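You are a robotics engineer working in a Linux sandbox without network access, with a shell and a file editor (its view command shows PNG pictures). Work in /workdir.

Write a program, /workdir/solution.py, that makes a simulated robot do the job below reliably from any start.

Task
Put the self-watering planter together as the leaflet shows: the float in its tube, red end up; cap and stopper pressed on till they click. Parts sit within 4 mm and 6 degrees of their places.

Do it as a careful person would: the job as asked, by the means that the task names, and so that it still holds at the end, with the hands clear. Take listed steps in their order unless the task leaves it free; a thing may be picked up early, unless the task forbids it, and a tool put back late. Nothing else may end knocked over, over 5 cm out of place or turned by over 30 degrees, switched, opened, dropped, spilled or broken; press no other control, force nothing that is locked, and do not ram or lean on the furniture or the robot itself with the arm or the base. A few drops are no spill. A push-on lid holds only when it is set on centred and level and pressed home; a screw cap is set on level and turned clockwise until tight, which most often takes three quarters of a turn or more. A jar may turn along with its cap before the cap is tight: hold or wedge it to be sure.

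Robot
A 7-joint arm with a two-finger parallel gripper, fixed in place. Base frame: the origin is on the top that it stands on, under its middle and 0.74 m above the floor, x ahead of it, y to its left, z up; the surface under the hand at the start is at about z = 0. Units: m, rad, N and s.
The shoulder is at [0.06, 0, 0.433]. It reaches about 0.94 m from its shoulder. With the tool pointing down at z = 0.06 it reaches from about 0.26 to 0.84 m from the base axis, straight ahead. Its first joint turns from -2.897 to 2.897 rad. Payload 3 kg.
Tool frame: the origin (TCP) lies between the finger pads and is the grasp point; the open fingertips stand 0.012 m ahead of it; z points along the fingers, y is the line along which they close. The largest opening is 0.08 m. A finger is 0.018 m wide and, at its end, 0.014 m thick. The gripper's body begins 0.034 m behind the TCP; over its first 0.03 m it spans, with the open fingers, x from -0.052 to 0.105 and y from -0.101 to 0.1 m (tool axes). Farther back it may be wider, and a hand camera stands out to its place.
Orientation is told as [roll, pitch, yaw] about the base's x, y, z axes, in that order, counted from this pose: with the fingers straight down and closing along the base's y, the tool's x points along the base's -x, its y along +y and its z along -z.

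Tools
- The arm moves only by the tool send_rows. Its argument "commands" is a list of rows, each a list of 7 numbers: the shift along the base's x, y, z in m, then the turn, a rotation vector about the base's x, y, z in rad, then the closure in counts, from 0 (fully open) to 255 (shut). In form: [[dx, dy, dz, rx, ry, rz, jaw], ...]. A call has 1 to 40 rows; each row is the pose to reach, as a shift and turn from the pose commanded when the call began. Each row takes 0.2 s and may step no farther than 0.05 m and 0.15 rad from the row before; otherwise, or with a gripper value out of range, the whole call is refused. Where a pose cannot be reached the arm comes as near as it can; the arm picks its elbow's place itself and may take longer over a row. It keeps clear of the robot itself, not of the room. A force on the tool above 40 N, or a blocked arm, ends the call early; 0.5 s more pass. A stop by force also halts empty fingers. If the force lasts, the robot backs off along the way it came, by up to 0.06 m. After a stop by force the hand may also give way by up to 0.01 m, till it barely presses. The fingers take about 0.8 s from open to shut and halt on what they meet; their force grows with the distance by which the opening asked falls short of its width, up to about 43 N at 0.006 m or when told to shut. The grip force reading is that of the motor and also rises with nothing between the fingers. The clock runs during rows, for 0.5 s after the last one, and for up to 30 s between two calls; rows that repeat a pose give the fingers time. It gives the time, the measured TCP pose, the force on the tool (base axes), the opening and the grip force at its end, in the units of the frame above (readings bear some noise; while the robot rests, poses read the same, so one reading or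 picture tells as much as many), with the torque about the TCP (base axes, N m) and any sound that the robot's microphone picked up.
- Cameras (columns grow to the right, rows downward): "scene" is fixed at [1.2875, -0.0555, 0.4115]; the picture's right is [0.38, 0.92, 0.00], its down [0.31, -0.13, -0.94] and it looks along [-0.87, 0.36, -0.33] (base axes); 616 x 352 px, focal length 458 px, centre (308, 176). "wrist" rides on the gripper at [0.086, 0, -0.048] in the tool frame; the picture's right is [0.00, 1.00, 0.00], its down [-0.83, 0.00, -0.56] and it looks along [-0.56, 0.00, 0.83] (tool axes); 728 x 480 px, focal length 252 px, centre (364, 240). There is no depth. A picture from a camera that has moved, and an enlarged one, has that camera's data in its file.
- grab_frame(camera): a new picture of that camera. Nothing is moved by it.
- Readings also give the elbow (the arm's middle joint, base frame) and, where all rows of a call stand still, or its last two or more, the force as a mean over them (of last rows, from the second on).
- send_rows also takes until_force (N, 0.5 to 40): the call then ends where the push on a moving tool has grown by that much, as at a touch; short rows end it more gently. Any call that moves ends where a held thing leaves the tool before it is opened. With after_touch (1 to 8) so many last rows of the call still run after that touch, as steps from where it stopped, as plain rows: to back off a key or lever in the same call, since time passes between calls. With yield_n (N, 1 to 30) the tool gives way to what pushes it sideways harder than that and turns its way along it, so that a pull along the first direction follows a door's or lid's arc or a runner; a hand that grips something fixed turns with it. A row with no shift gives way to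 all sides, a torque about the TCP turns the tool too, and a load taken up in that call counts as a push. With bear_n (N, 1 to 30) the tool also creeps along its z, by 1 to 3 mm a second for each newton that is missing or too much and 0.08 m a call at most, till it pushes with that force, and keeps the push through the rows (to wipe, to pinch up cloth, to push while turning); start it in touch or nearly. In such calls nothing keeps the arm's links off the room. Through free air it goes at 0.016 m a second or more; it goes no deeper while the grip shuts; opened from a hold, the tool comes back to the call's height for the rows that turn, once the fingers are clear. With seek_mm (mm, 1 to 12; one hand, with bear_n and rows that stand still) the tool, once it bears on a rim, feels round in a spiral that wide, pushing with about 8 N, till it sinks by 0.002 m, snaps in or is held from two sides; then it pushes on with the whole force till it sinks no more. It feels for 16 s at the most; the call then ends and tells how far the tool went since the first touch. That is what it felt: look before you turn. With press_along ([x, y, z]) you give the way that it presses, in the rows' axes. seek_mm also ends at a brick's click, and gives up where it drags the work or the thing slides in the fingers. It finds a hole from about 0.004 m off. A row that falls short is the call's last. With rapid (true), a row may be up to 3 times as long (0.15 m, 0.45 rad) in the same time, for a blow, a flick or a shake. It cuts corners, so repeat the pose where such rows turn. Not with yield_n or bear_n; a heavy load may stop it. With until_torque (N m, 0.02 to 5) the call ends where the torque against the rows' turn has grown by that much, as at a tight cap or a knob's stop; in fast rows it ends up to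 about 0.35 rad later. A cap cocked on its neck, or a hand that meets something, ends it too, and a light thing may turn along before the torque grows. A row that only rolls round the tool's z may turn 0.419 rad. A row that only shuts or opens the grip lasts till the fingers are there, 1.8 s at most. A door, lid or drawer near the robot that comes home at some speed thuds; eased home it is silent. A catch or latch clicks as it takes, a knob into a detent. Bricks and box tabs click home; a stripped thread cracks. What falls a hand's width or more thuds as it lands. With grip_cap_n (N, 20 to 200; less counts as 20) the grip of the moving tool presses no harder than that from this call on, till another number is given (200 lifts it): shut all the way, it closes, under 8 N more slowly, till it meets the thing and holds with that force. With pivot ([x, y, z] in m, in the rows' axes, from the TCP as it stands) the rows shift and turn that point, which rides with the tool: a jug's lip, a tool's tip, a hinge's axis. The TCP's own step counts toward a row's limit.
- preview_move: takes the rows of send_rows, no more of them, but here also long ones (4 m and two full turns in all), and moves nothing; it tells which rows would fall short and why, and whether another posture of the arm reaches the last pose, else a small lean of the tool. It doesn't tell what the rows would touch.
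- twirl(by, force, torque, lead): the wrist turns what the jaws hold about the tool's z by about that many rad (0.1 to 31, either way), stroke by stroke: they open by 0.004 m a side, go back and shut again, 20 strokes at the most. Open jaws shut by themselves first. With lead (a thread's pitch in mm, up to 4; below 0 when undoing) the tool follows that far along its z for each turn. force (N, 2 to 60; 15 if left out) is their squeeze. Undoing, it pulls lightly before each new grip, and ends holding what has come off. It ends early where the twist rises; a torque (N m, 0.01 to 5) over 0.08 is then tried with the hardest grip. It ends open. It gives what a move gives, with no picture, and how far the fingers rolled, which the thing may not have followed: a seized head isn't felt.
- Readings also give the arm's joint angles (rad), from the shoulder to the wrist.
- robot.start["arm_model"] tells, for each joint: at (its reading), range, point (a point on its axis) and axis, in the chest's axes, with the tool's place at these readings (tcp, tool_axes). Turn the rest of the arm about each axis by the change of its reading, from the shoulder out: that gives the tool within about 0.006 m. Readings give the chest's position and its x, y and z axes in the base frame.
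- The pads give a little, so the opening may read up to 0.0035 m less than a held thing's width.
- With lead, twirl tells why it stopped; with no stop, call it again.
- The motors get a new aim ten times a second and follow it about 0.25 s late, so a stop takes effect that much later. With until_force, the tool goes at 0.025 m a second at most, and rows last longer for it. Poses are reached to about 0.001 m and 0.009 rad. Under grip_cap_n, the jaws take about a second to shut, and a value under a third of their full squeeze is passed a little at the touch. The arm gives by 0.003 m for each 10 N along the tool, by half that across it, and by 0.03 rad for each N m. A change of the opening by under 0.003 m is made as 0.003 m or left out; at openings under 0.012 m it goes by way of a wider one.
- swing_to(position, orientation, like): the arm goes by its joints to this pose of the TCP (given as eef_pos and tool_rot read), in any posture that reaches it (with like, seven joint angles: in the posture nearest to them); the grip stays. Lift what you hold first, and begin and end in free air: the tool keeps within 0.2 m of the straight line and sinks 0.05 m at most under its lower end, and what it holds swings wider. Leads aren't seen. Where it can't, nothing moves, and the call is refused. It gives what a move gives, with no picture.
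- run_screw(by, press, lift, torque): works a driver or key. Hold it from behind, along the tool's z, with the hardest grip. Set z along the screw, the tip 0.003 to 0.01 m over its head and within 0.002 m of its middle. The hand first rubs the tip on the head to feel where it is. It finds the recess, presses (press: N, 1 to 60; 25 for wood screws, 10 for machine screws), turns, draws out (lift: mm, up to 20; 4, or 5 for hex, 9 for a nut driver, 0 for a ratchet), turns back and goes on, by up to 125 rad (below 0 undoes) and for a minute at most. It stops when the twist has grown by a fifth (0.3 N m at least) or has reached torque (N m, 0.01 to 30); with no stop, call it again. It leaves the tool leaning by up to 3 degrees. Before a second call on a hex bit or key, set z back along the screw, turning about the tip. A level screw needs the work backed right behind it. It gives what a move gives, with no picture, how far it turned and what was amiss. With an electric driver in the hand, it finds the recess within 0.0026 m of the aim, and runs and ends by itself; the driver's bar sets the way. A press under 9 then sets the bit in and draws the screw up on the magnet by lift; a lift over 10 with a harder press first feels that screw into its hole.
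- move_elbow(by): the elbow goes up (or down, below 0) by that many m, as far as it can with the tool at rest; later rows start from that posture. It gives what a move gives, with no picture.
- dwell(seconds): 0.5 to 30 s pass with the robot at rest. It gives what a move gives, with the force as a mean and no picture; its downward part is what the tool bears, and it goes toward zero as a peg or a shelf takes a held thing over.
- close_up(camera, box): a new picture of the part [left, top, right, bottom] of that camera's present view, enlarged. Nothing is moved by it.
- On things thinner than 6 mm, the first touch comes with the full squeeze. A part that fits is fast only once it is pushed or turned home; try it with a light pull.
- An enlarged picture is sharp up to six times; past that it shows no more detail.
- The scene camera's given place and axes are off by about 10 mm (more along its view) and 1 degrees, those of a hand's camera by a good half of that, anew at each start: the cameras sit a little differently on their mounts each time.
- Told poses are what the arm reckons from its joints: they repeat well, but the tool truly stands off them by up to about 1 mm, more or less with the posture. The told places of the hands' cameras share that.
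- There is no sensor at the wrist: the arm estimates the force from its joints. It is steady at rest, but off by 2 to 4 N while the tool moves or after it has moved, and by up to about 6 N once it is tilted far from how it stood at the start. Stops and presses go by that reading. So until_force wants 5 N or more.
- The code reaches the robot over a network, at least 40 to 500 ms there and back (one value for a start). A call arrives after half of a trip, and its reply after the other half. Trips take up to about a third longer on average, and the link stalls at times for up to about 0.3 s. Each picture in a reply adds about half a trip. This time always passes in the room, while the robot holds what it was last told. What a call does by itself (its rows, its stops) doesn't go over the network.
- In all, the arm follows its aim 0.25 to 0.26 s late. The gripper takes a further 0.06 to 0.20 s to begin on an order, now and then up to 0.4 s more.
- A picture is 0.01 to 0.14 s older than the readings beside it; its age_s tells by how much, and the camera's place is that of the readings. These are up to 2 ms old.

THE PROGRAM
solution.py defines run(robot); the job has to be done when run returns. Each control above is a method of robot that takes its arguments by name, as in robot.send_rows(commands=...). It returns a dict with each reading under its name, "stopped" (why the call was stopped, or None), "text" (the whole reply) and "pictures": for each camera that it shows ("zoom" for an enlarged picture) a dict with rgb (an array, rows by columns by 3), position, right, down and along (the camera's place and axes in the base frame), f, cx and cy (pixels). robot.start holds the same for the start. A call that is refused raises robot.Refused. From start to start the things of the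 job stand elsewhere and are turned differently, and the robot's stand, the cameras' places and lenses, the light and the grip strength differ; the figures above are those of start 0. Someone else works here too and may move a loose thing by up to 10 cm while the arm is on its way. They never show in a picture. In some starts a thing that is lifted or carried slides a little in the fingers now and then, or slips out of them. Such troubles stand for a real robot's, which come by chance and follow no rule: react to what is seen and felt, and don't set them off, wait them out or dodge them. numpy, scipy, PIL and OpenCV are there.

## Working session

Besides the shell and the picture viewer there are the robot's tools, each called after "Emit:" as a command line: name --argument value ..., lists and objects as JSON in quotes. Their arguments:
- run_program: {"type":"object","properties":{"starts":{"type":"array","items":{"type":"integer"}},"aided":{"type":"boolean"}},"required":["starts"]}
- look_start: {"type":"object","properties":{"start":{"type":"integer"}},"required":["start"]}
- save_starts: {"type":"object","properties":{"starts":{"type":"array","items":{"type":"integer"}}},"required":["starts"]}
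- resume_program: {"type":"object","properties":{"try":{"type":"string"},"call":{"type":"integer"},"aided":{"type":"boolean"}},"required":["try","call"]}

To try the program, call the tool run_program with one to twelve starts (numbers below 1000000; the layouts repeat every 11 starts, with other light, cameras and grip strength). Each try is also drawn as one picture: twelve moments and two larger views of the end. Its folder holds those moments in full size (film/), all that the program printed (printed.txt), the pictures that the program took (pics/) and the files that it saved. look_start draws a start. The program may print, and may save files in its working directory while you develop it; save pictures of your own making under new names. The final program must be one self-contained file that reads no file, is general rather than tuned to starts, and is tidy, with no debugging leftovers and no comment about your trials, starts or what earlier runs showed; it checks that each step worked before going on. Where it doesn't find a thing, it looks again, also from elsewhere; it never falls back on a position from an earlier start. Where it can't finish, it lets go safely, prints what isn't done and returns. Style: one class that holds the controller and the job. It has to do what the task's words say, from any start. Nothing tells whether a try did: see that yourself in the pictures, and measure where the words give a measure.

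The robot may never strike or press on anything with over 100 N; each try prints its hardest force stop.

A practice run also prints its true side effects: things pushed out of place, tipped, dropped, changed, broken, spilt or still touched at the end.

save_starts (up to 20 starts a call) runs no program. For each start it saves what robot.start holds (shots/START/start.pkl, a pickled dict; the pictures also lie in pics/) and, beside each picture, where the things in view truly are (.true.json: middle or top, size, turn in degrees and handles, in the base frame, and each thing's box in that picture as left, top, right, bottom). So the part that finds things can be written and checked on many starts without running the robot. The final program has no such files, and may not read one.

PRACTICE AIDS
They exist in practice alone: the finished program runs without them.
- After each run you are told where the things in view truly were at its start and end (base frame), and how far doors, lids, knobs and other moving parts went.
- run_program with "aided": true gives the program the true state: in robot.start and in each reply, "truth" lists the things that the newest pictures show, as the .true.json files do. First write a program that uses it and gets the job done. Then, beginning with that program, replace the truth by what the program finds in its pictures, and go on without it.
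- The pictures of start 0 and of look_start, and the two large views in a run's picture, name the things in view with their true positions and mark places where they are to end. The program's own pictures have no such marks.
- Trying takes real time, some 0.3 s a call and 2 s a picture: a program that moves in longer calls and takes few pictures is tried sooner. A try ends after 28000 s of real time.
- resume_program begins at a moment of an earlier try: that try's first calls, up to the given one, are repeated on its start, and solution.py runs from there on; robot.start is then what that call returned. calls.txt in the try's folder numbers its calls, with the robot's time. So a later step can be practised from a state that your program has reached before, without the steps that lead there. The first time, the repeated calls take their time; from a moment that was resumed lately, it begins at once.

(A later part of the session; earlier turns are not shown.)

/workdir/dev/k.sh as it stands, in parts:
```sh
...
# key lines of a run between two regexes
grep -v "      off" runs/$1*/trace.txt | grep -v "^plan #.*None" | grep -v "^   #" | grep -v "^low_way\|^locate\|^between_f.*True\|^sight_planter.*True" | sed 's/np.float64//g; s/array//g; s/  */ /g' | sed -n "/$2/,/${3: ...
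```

```bash
cd /workdir; grep -c "^nudge" runs/073*/trace.txt | tr '\n' ' '; grep -v "      off" runs/074_start264/trace.txt | sed -n '/^STEP #63/,/^STEP #104/p' | sed 's/np.float64//g; s/array//g; s/  */ /g' | cut -c1-190
```

```text
runs/073_start253/trace.txt:0 runs/073_start254/trace.txt:0 runs/073_start255/trace.txt:0 runs/073_start256/trace.txt:0 runs/073_start257/trace.txt:1 runs/073_start258/trace.txt:0 runs/073_start259/trace.txt:0 runs/073_start260/trace.txt:1 runs/073_start261/trace.txt:0 runs/073_start262/trace.txt:1 runs/073_start263/trace.txt:0 STEP #63 stopper
plan #64 1.9s ('stopper', (([ 0.835, 0.235, 0.034, 1.047, -0.5 , 0. ]), (0.049), ([-0.24 , -0.415, 0.878]), (5.57)))
 #65 t147 send_ [0.443 0.282 0.144] [ 0.93 -0. -0. ] gap 0.0482 G0 F [-0.5, -0.3, -2.4] q [ 0.4 0.4 0.2 2.4 -0.3 0.3 -0.1] 
 #66 t151 send_ [0.822 0.212 0.083] [ 1.05 -0.5 -0. ] gap 0.0482 G0 F [5.0, 1.4, 0.0] q [-0.1 1.3 0.5 1.2 -0.2 0.4 -1. ] 
refresh #67 0.2s (True, 'stopper@[0.835 0.235 0.021] err[ 0.3 0.3 -0. ] tilt0.0/0')
 #68 t152 send_ [0.823 0.213 0.082] [ 1.04 -0.5 0. ] gap 0.0482 G0 F [3.8, 1.4, -0.5] q [-0.1 1.3 0.5 1.2 -0.2 0.4 -0.9] 
 #69 t156 send_ [0.835 0.235 0.035] [ 1.04 -0.5 0. ] gap 0.0482 G0 F [2.8, 1.9, -0.1] q [-0. 1.5 0.5 0.9 -0.2 0.5 -1. ] 7 
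between_fingers #70 0.1s (np.True_, 'stopper@[0.835 0.235 0.021] err[ 0.3 0.3 -0. ] tilt0.0/0')
 #71 t159 send_ [0.835 0.235 0.034] [ 1.05 -0.5 0. ] gap 0.0292 G35 F [2.5, 1.5, -0.3] q [-0. 1.5 0.5 0.9 -0.2 0.5 -1. ] 
 #72 t160 send_ [0.836 0.236 0.052] [ 1.04 -0.5 0. ] gap 0.0292 G35 F [3.1, 0.9, -0.7] q [-0. 1.4 0.5 1. -0.2 0.5 -0.9] 
pick #72 3.5s (True, 'stopper', '')
low_way #72 1.3s [[0.84, 0.24, 0.05, 1.04], [0.83, 0.14, 0.05, 1.04], [0.44, 0.18, 0.05, 1.04]]
 #74 t171 send_ [0.442 0.281 0.134] [ 0.95 -0.5 -0.01] gap 0.0292 G35 F [3.4, 1.7, -0.1] q [-0.1 0.7 0.7 2.6 0.3 -0.5 -0.8] 
 #75 t172 send_ [0.443 0.281 0.133] [ 0.94 -0.5 0. ] gap 0.0292 G35 F [3.9, 0.8, 0.0] q [-0.1 0.7 0.7 2.6 0.3 -0.5 -0.8] 
sight_load #76 0.0s ('stopper@[0.444 0.281 0.12 ] err[ 0.9 0.5 -0.1] tilt3.4/1', (0.83))
sight_planter #76 0.0s (np.True_, 'deck@[0.443 0.282 0.071] err[-0.6 -0. 1. ] dyaw-0.1 tilt0.0/0')
 #77 t174 send_ [0.442 0.281 0.127] [ 0.96 -0.56 -0. ] gap 0.0292 G36 F [3.5, 1.2, -0.2] q [ 0. 0.7 0.5 2.6 -0. -0.6 -0.6] 15 
lower #77 0.0s (False, 'stopper', ([ 0.1, 0.1, 27.8]), 0, ([ 0.95, -0.56, -0. ]))
 #78 t175 send_ [0.443 0.281 0.133] [ 0.96 -0.56 -0. ] gap 0.0292 G35 F [3.1, 0.1, -1.3] q [ 0. 0.6 0.5 2.6 -0. -0.6 -0.6] 
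low_way #78 0.4s [[0.44, 0.28, 0.13, 0.96], [0.44, 0.28, 0.13, 0.96], [0.44, 0.28, 0.13, 0.95]]
 #79 preview 7 rows: row 7 (row 7: joint 6 at its end (1 is at the shoulder); short by 0.029 m and 0.0 rad; another posture of the arm reaches the last
 #80 preview 7 rows: row 7 (row 7: joint 6 at its end (1 is at the shoulder); short by 0.029 m and 0.0 rad; another posture of the arm reaches the last
 #81 preview 9 rows: row 9 (row 9: joint 6 at its end (1 is at the shoulder); short by 0.029 m and 0.0 rad; another posture of the arm reaches the last
 #82 preview 9 rows: row 9 (row 9: joint 6 at its end (1 is at the shoulder); short by 0.029 m and 0.0 rad; another posture of the arm reaches the last
 #83 preview 4 rows: row 4 (row 4: joint 6 at its end (1 is at the shoulder); short by 0.029 m and 0.0 rad; another posture of the arm reaches the last
 #84 preview 4 rows: row 4 (row 4: joint 6 at its end (1 is at the shoulder); short by 0.029 m and 0.0 rad; another posture of the arm reaches the last
 #85 preview 6 rows: row 6 (row 6: joint 6 at its end (1 is at the shoulder); short by 0.029 m and 0.0 rad; another posture of the arm reaches the last
 #86 preview 6 rows: row 6 (row 6: joint 6 at its end (1 is at the shoulder); short by 0.029 m and 0.0 rad; another posture of the arm reaches the last
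low_way #86 0.5s [[0.44, 0.28, 0.13, 0.96], [0.44, 0.28, 0.13, 0.96], [0.44, 0.28, 0.13, 0.69]]
 #87 preview 7 rows: row 3, 4, 5, 6, 7 (row 3: joint 6 at its end (1 is at the shoulder); short by 0.001 m and 0.227 rad; another posture of the arm re
 #88 preview 7 rows: row 3, 4, 5, 6, 7 (row 3: joint 6 at its end (1 is at the shoulder); short by 0.001 m and 0.227 rad; another posture of the arm re
 #89 preview 9 rows: row 3, 4, 5, 6, 7, 8, 9 (row 3: joint 6 at its end (1 is at the shoulder); short by 0.001 m and 0.227 rad; another posture of the 
 #90 preview 9 rows: row 3, 4, 9 (row 3: joint 6 at its end (1 is at the shoulder); short by 0.001 m and 0.227 rad; another posture of the arm reaches 
 #91 preview 4 rows: row 2, 3, 4 (row 2: joint 6 at its end (1 is at the shoulder); short by 0.001 m and 0.227 rad; another posture of the arm reaches 
 #92 preview 4 rows: row 2, 3, 4 (row 2: joint 6 at its end (1 is at the shoulder); short by 0.001 m and 0.227 rad; another posture of the arm reaches 
 #93 preview 6 rows: row 3, 4, 5, 6 (row 3: joint 6 at its end (1 is at the shoulder); short by 0.001 m and 0.227 rad; another posture of the arm reach
 #94 preview 6 rows: row 6 (row 6: joint 6 at its end (1 is at the shoulder); short by 0.034 m and 0.052 rad; another posture of the arm reaches the la
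low_way #94 0.6s [[0.44, 0.28, 0.13, 0.96], [0.44, 0.28, 0.13, 0.96], [0.44, 0.28, 0.13, 1.6]]
 #96 t185 send_ [0.443 0.28 0.134] [ 1.6 -0.56 0. ] gap 0.0292 G35 F [2.5, 0.2, -1.2] q [-0.5 0.8 0.8 2.5 -0.6 -0.1 -0.9] 
sight_load #97 0.2s ('stopper@[0.443 0.282 0.121] err[ 0.2 0.8 -0. ] tilt0.4/4', (0.55))
sight_planter #97 0.0s (np.True_, 'deck@[0.443 0.282 0.071] err[-0.6 -0. 1. ] dyaw-0.1 tilt0.0/0')
 #98 t188 send_ [0.444 0.28 0.111] [ 1.61 -0.56 0. ] gap 0.0292 G35 F [1.3, 2.0, -0.7] q [-0.4 0.8 0.7 2.5 -0.7 -0.1 -0.9] 15 
 #99 t191 send_ [0.443 0.281 0.099] [ 1.6 -0.55 -0. ] gap 0.0292 G35 F [2.0, 0.3, 1.0] q [-0.4 0.8 0.6 2.5 -0.6 -0.1 -0.9] 6 row 9: touch 
 #100 t193 send_ [0.443 0.281 0.099] [ 1.6 -0.55 -0. ] gap 0.0292 G35 F [2.2, 0.5, 2.5] q [-0.4 0.8 0.6 2.5 -0.7 -0.1 -0.9] 12 row 7: touch 
 #101 t195 send_ [0.443 0.28 0.097] [ 1.61 -0.55 -0.01] gap 0.0292 G35 F [2.2, 1.0, 1.1] q [-0.4 0.9 0.6 2.5 -0.7 -0.1 -0.9] 20 snap row 10: touch 
lower #101 0.0s (True, 'stopper', ([-0.9, -0.4, -1.7]), 0, ([ 1.6 , -0.55, 0. ]))
 #102 t197 send_ [0.443 0.281 0.097] [ 1.61 -0.55 -0.01] gap 0.0372 G0 F [2.9, 1.2, -0.9] q [-0.4 0.9 0.6 2.5 -0.7 -0.1 -0.9] 
 #103 t199 send_ [0.443 0.281 0.162] [ 1.61 -0.55 -0.01] gap 0.0372 G0 F [2.6, -0.8, -1.3] q [-0.6 0.7 0.9 2.6 -0.6 -0. -0.8] 
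insert #103 5.8s (True, 'stopper')
inspect #104 0.1s (True, 'stopper@[0.442 0.282 0.086] err[-0.5 -0.4 2. ] tilt0.0/0', ([-0.9, -0.4, 0. ]))
press_home #104 0.0s (True, True)
STEP #104 tube
```

View /workdir/runs/074_start264/film.png

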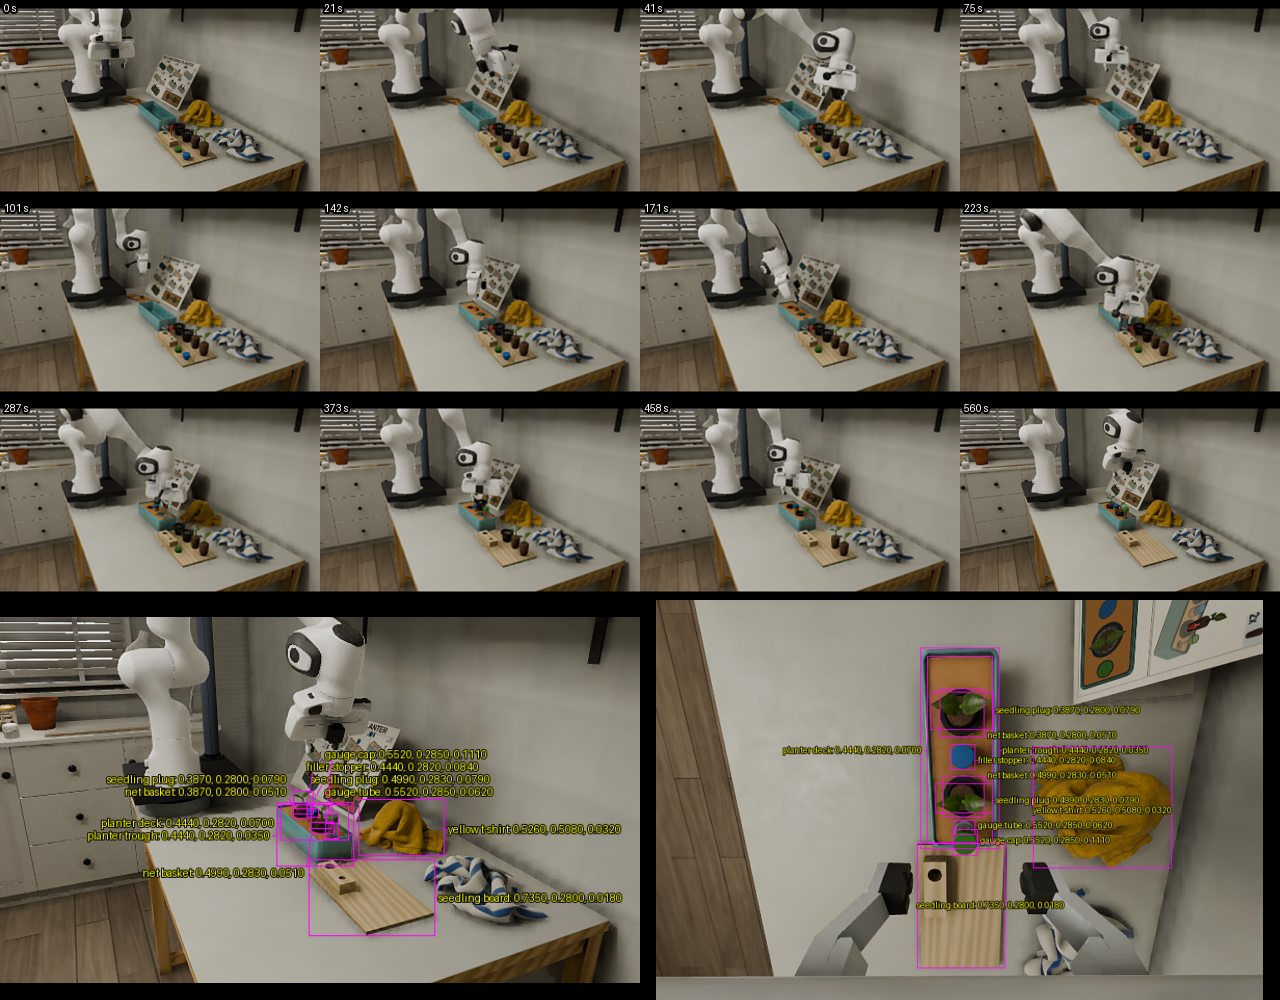

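```bash
cd /workdir; cat mk.sh; ./mk.sh final; awk 'length>120' solution.py; python3 - <<'E'
import ast,re,collections
s=open('solution.py').read(); t=ast.parse(s)
names=collections.Counter(re.findall(r'[A-Za-z_]\w*',s))
for n in ast.walk(t):
    if isinstance(n,(ast.FunctionDef,ast.ClassDef)) and names[n.name]<2: print('unused',n.name)
for n in t.body:
    if isinstance(n,ast.Assign):
        for x in ast.walk(n.targets[0]):
            if isinstance(x,ast.Name) and names[x.id]<2: print('unused const',x.id)
for f in ast.walk(t):
    if isinstance(f,ast.FunctionDef):
        st={x.id for x in ast.walk(f) if isinstance(x,ast.Name) and isinstance(x.ctx,ast.Store)}; ld={x.id for x in ast.walk(f) if isinstance(x,ast.Name) and isinstance(x.ctx,ast.Load)}
        args={a.arg for a in f.args.args}
        u=(st|args)-ld-{'_','self'}
        if u: print(f.name,u)
E
grep -n -i "open(\|truth\|start [0-9]\|trial\|debug\|pickle" solution.py; sed -n 1,303p src/a_geometry.py
```

```text
#!/bin/sh
cd /workdir
if [ "$1" = final ]; then cat src/*.py > solution.py; else cat src/*.py dev/trace.py > solution.py; fi
python3 -m py_compile solution.py && wc -l solution.py
2221 solution.py
unused __init__
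1440:    def ways_into_open(self, item):
1466:        for gain, length, way in self.ways_into_open(item):
"""Assembles the self-watering planter in the order of its leaflet.

The wrist camera finds every part by fitting its outline; grasps and paths are
chosen against a model of the hand and of what stands around. Every step is
checked, and repeated from a new look where it did not work.
"""
import copy
import functools
import heapq
import itertools
from types import SimpleNamespace

import cv2
import numpy as np
from scipy.spatial import cKDTree
from scipy.spatial.transform import Rotation

UP = np.array([0.0, 0.0, 1.0])
CUBE = np.array(list(itertools.product((-1, 1), repeat=3)))


# ---------------------------------------------------------------- geometry

def turn(rotvec):
    return Rotation.from_rotvec(rotvec).as_matrix()


def frame(position=(0, 0, 0), axes=None):
    out = np.eye(4)
    out[:3, 3] = position
    if axes is not None:
        out[:3, :3] = axes
    return out


def upright(x, y, z, yaw=0.0):
    return frame((x, y, z), turn(yaw * UP))


def apply(place, points):
    return np.asarray(points) @ place[:3, :3].T + place[:3, 3]


def local(place, points):
    return (np.asarray(points) - place[:3, 3]) @ place[:3, :3]


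def heading(place):
    return np.arctan2(place[1, 0], place[0, 0])


def tilt(place):
    return np.arccos(np.clip(place[2, 2], -1, 1))


def wrap(angle, period=2 * np.pi):
    return (angle + period / 2) % period - period / 2


def norm(vectors):
    return np.linalg.norm(vectors, axis=-1)


def unit(vectors):
    return vectors / (norm(vectors)[..., None] + 1e-12)


def ramp(value, start, end):
    return np.clip((value - start) / (end - start), 0, 1)


def ring(radius, z, x=0.0, count=36):
    angle = np.arange(count) * 2 * np.pi / count
    return np.stack([x + radius * np.cos(angle), radius * np.sin(angle), np.full(count, z)], 1)


def lathe(*profile):
    return np.vstack([ring(radius, z) for radius, z in profile])


def rounded_rectangle(length, width, radius, z):
    points = ring(radius, z, count=24) @ turn(UP * np.pi / 24).T
    points[:, :2] += np.sign(points[:, :2]) * [length / 2 - radius, width / 2 - radius]
    return points


def box(x, y, z):
    """A box from its three ranges, as [middle, half size]."""
    ranges = np.array([x, y, z], float)
    return np.stack([ranges.mean(1), np.ptp(ranges, axis=1) / 2])


def corners(boxes):
    return (boxes[:, None, 0] + CUBE * boxes[:, None, 1]).reshape(-1, 3)


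def box_skin(block, step=0.005):
    """Points on the faces of a box."""
    lines = [np.linspace(-half, half, int(2 * half / step) + 2) for half in block[1]]
    points = np.stack(np.meshgrid(*lines), -1).reshape(-1, 3)
    return block[0] + points[(abs(points) > block[1] - 1e-9).any(1)]


def balls(points, radius):
    return np.c_[points, np.full(len(points), radius)]


def round_skin(*profile, step=0.005):
    """Points on the surface that a profile of (radius, z) sweeps."""
    rings = []
    for a, b in itertools.pairwise(np.array(profile, float)):
        for radius, z in np.linspace(a, b, int(norm(b - a) / step) + 2):
            rings.append(ring(radius, z, count=int(2 * np.pi * radius / step) + 1))
    return np.vstack(rings)


def best_first(starts, judge, budget):
    """Paths over a lattice, each as the states of its cells, in the order of the rank of their ends.

    judge(cell, path so far) gives (rank, state), or None where the cell is barred.
    """
    queue, seen, cells, path = [], set(), starts, []
    while len(seen) < budget:
        for cell in set(cells) - seen:
            seen.add(cell)
            verdict = judge(np.array(cell), path)
            if verdict:
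                heapq.heappush(queue, (verdict[0] + 0.002 * len(path), cell, [*path, verdict[1]]))
        if not queue:
            return
        _, cell, path = heapq.heappop(queue)
        yield path
        cells = [tuple(cell + side * step) for side in (-1, 1) for step in np.eye(len(cell), dtype=int)]


# ---------------------------------------------------------------- the robot
# A pose of the hand is (x, y, z, yaw, lean, roll). Its yaw is not wrapped, so it also tells how far the wrist is wound.
# A lean above 0 raises the camera's side of the hand.

SHOULDER = np.array([0.06, 0.0, 0.433])
UPPER_ARM, FOREARM, FOREARM_CRANK, LINK_RADIUS, WRIST_RADIUS = 0.327, 0.393, 0.21, 0.07, 0.09
WRIST_WIND = (-2.077, 3.648)
EASY_POSTURE = (-0.2, 0.0, 2.6, 0.0, 0.77, 0.0)  # joints 2 to 7
SHELF_FRONT, SHELF_LEVEL, WALL = 0.1, 0.58, 0.36
FINGERS_DOWN = np.diag([-1.0, 1.0, -1.0])
MOUNTING_PLATE = box((-0.2, 0.148), (-0.135, 0.2145), (0.066, 0.1))
POLE = box((-0.19, -0.14), (0.147, 0.197), (0.1, 0.7))
ROBOT_SKIN = np.vstack([
    box_skin(MOUNTING_PLATE, 0.008),
    round_skin((0.045, 0.1), (0.045, 0.112), (0.025, 0.112), (0.025, 0.7), step=0.012) + POLE[0] * [1, 1, 0],
    round_skin((0.13, 0), (0.13, 0.066), step=0.01),
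    round_skin((0.1, 0.1), (0.1, 0.35), (0.13, 0.38), (0.13, 0.55), step=0.02) + SHOULDER * [1, 1, 0]])


def tool_frame(pose):
    return frame(pose[:3], Rotation.from_euler('ZYX', pose[3:]).as_matrix() @ FINGERS_DOWN)


def azimuth(point):
    return np.arctan2(point[1] - SHOULDER[1], point[0] - SHOULDER[0])


def pose_of(tool, yaw=None):
    """The pose of a tool frame, with the yaw nearest to the given one, or else to the middle of the wrist's range."""
    pose = np.r_[tool[:3, 3], Rotation.from_matrix(tool[:3, :3] @ FINGERS_DOWN).as_euler('ZYX')]
    yaw = azimuth(apply(tool, -0.207 * UP)) + np.mean(WRIST_WIND) if yaw is None else yaw
    pose[3] = yaw + wrap(pose[3] - yaw)
    return pose


def shifted(pose, shift):
    return pose + np.r_[shift, 0, 0, 0]


def arm_joints(pose):
    """Where the flange, the wrist and the elbow stand for a pose, with the elbow up."""
    tool = tool_frame(pose)
    flange = apply(tool, -0.207 * UP)
    outward = (flange - SHOULDER) * [1, 1, 0]
    across = outward - (outward @ tool[:3, 2]) * tool[:3, 2]
    wrist = flange - 0.088 * across / norm(across)
    span = norm(wrist - SHOULDER)
    bend = np.arccos(np.clip((span ** 2 + UPPER_ARM ** 2 - FOREARM ** 2) / (2 * span * UPPER_ARM), -1, 1))
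    rise = np.arcsin((wrist - SHOULDER)[2] / span) + bend
    return flange, wrist, SHOULDER + UPPER_ARM * (np.cos(rise) * outward / norm(outward) + np.sin(rise) * UP)


def wrist_balls(pose):
    """The wrist, and the housing of its joint that stands out to one side."""
    flange, wrist, _ = arm_joints(pose)
    side = np.cross(unit(flange - wrist), tool_frame(pose)[:3, 2])
    return np.array([[*wrist, WRIST_RADIUS], [*(wrist + 0.085 * side), LINK_RADIUS]])


def wrist_bend(pose):
    """The sine of the angle by which the hand is bent inward from the forearm; near 0 the wrist rolls over."""
    _, wrist, elbow = arm_joints(pose)
    side = np.cross(UP, unit((wrist - SHOULDER) * [1, 1, 0]))
    return tool_frame(pose)[:3, 2] @ np.cross(side, turn(FOREARM_CRANK * side) @ unit(wrist - elbow))


def behind_pole(elbow, hand):
    """Whether the arm passes the pole on its far side."""
    x, y, _ = (np.array([SHOULDER, elbow, hand]) - POLE[0]).T
    return wrap(np.diff(np.arctan2(y, x))).sum() < -2


def round_back(pose):
    """Poses that lead from beside the pole round the robot's back."""
    raised = np.r_[pose[:2], max(pose[2], 0.295), pose[3:]]
    inner = np.r_[SHOULDER[:2] + 0.42 * unit(pose[:2] - SHOULDER[:2]), raised[2:]]
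    return [raised, *(swung(inner, bearing) for bearing in np.linspace(2.5, 3.9, 5))]


def strain(pose, row):
    """A rough measure of how awkward a pose is for the arm: 0 at ease, above 1 out of bounds.

    row is the frame of the line of work, with y away from the robot: the wall behind it may carry shelves.
    """
    flange, wrist, elbow = arm_joints(pose)
    stretch, wind = norm(wrist - SHOULDER), pose[3] - azimuth(flange)
    past_pole = abs(azimuth(wrist) - 0.1 * np.sign(azimuth(wrist)))
    links = local(row, np.vstack([flange, np.linspace(wrist, elbow, 5)])) + LINK_RADIUS
    shelved = np.maximum(np.minimum(links[:, 1] - SHELF_FRONT, links[:, 2] - SHELF_LEVEL), links[:, 1] - WALL).max()
    return max(0, (stretch - 0.66) / 0.054, (0.27 - stretch) / 0.06, (past_pole - 1.75) / 0.35, 1 + shelved / 0.02,
               (WRIST_WIND[0] + 0.5 - wind) / 0.55, (wind - WRIST_WIND[1] + 0.5) / 0.55)


def finger_boxes(gap):
    """Both fingers, from the tips back, and last the palm."""
    half = gap / 2
    sections = [(0.009, 0.0, 0.015, -0.0095, 0.012), (0.0105, 0.002, 0.020, -0.021, -0.0095),
                (0.0105, 0.005, 0.026, -0.034, -0.021)]
    fingers = [box((-x, x), sorted((side * (half + inner), side * (half + outer))), (back, front))
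               for x, inner, outer, back, front in sections for side in (-1, 1)]
    return np.array([*fingers, box((-0.021, 0.021), (-0.102, 0.102), (-0.05, -0.034))])


def hand_bodies(gap, camera):
    """The hand as (frame, boxes) in the tool's frame."""
    housing = [box((-0.026, 0.026), (-0.102, 0.102), (-0.07, -0.05)),
               box((-0.032, 0.032), (-0.102, 0.102), (-0.105, -0.07)),
               box((-0.053, -0.02), (-0.017, 0.017), (-0.085, -0.043)),
               box((-0.045, 0.045), (-0.088, 0.045), (-0.15, -0.105)),
               box((-0.06, 0.06), (-0.06, 0.06), (-0.27, -0.15))]
    lens = box((-0.017, 0.017), (-0.017, 0.017), (-0.03, 0.002))
    bracket = box((-0.04, 0.04), (-0.012, 0.012), (-0.01, 0.01))
    return [(np.eye(4), np.vstack([finger_boxes(gap), housing])), (camera, lens[None]),
            (frame((0.06, 0, -0.08), turn([0, -0.58, 0])), bracket[None])]


def distance(place, boxes, obstacles, enough=0.02):
    """The least distance of boxes at a place from obstacles (x, y, z, radius); below 0 where they overlap."""
    points, ends = local(place, obstacles[:, :3]), corners(boxes)
    near = ((points > ends.min(0) - 2 * enough) & (points < ends.max(0) + 2 * enough)).all(1)
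    beyond = abs(points[near, None] - boxes[:, 0]) - boxes[:, 1]
    apart = norm(np.maximum(beyond, 0)) + np.minimum(beyond.max(-1), 0)
    return (apart - obstacles[near, 3:]).min(initial=enough)


def clearance(pose, bodies, obstacles, enough=0.02, floor=True):
    """The least distance of bodies that ride on the tool from obstacles and from the table."""
    tool = tool_frame(pose)
    return min(min(distance(tool @ place, boxes, obstacles, enough),
                   apply(tool @ place, corners(boxes))[:, 2].min() if floor else enough) for place, boxes in bodies)


def spread(poses, step, angle):
    """The poses along straight legs through the given ones, the first left out."""
    out = []
    for a, b in itertools.pairwise(poses):
        count = np.ceil(max(norm(b[:3] - a[:3]) / step, abs(b[3:] - a[3:]).sum() / angle, 1))
        out.extend(np.linspace(a, b, int(count) + 1)[1:])
    return out


def sweep(start, goal):
    """Poses that lead from one pose to another round the robot's column."""
    ends = np.array([[azimuth(pose), norm((pose - np.r_[SHOULDER, 0, 0, 0])[:2]), *pose[2:]] for pose in (start, goal)])
    count = int(max(abs(ends[1] - ends[0]) / [0.3, 9, 9, 0.9, 9, 9])) + 2
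    return [np.r_[SHOULDER[:2] + radius * np.array([np.cos(angle), np.sin(angle)]), rest]
            for angle, radius, *rest in np.linspace(*ends, count)]


def swung(pose, bearing):
    """The pose, carried round the robot's column to that azimuth."""
    angle = bearing - azimuth(pose)
    return np.r_[SHOULDER + turn(angle * UP) @ (pose[:3] - SHOULDER), pose[3] + angle, pose[4:]]


def eased(pose, straighten):
    """A pose like this one at an easy distance and bearing from the robot, where the hand can turn freely."""
    pose = swung(pose, np.clip(azimuth(pose), -1.6, 1.6))
    outward = pose[:2] - SHOULDER[:2]
    radius = np.clip(norm(outward), 0.36, 0.6)
    return np.r_[SHOULDER[:2] + outward * radius / norm(outward), pose[2:4], pose[4:] * (not straighten)]


# Each gives the poses between the two ends of a way.
DETOURS = (lambda start, goal: sweep(start, goal)[1:-1],
           lambda start, goal: [],
           lambda start, goal: sweep(eased(start, False), eased(goal, False)),
           lambda start, goal: sweep(eased(start, True), eased(goal, True)))
```

```bash
cd /workdir; grep -h "REFUSED" runs/0[4-7]*/trace.txt | sed 's/#[0-9]*//; s/[0-9.]\+/N/g' | cut -c1-140 | sort | uniq -c; grep -l "Traceback" runs/*/printed.txt | tail; grep -h "Not " runs/0[67]*/printed.txt | sort | uniq -c
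```

```text
     27     REFUSED swing_to it found no way there; nothing moved
runs/014_start4/printed.txt
runs/023_start8/printed.txt
runs/061_start234/printed.txt
runs/071_start252/printed.txt
      1 Not done: the deck is not in its place, nor is what follows it in the leaflet.
```

```bash
cd /workdir; tail -8 runs/061_start234/printed.txt | cut -c1-200; tail -8 runs/071_start252/printed.txt | cut -c1-200
```

```text
  File "solution.py", line 2242, in <lambda>
    if S and os.path.exists('/workdir/dev/exp.py'): A.run=lambda:exec(open('/workdir/dev/exp.py').read(),dict(globals(),A=A))
                                                                 ~~~~^^^^^^^^^^^^^^^^^^^^^^^^^^^^^^^^^^^^^^^^^^^^^^^^^^^^^^^^
  File "<string>", line 4, in <module>
  File "solution.py", line 2220, in _build2
    pickle.dump(dict(st=st,things=[(t.place,t.carrier and ids.index(id(t.carrier)),t.missing) for t in s.things],done=_T['done'],pics=_T['pics']),open('state_%d.pkl'%s.robot.n,'wb'))
    ~~~~~~~~~~~^^^^^^^^^^^^^^^^^^^^^^^^^^^^^^^^^^^^^^^^^^^^^^^^^^^^^^^^^^^^^^^^^^^^^^^^^^^^^^^^^^^^^^^^^^^^^^^^^^^^^^^^^^^^^^^^^^^^^^^^^^^^^^^^^^^^^^^^^^^^^^^^^^^^^^^^^^^^^^^^^^^^^^^
AttributeError: Can't get local object 'run.<locals>.<lambda>'
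  File "<frozen runpy>", line 203, in _run_module_as_main
  File "<frozen runpy>", line 88, in _run_code
  File "solution.py", line 2303, in run
    rng=np.random.default_rng(int(robot.start['pictures']['wrist']['rgb'].sum()) if 'pictures' in robot.start and robot.start['pictures'] else 0)
                                  ~~~~~~~~~~~~~~~~~~~~~~~^^^^^^^^^
KeyError: 'wrist'
```

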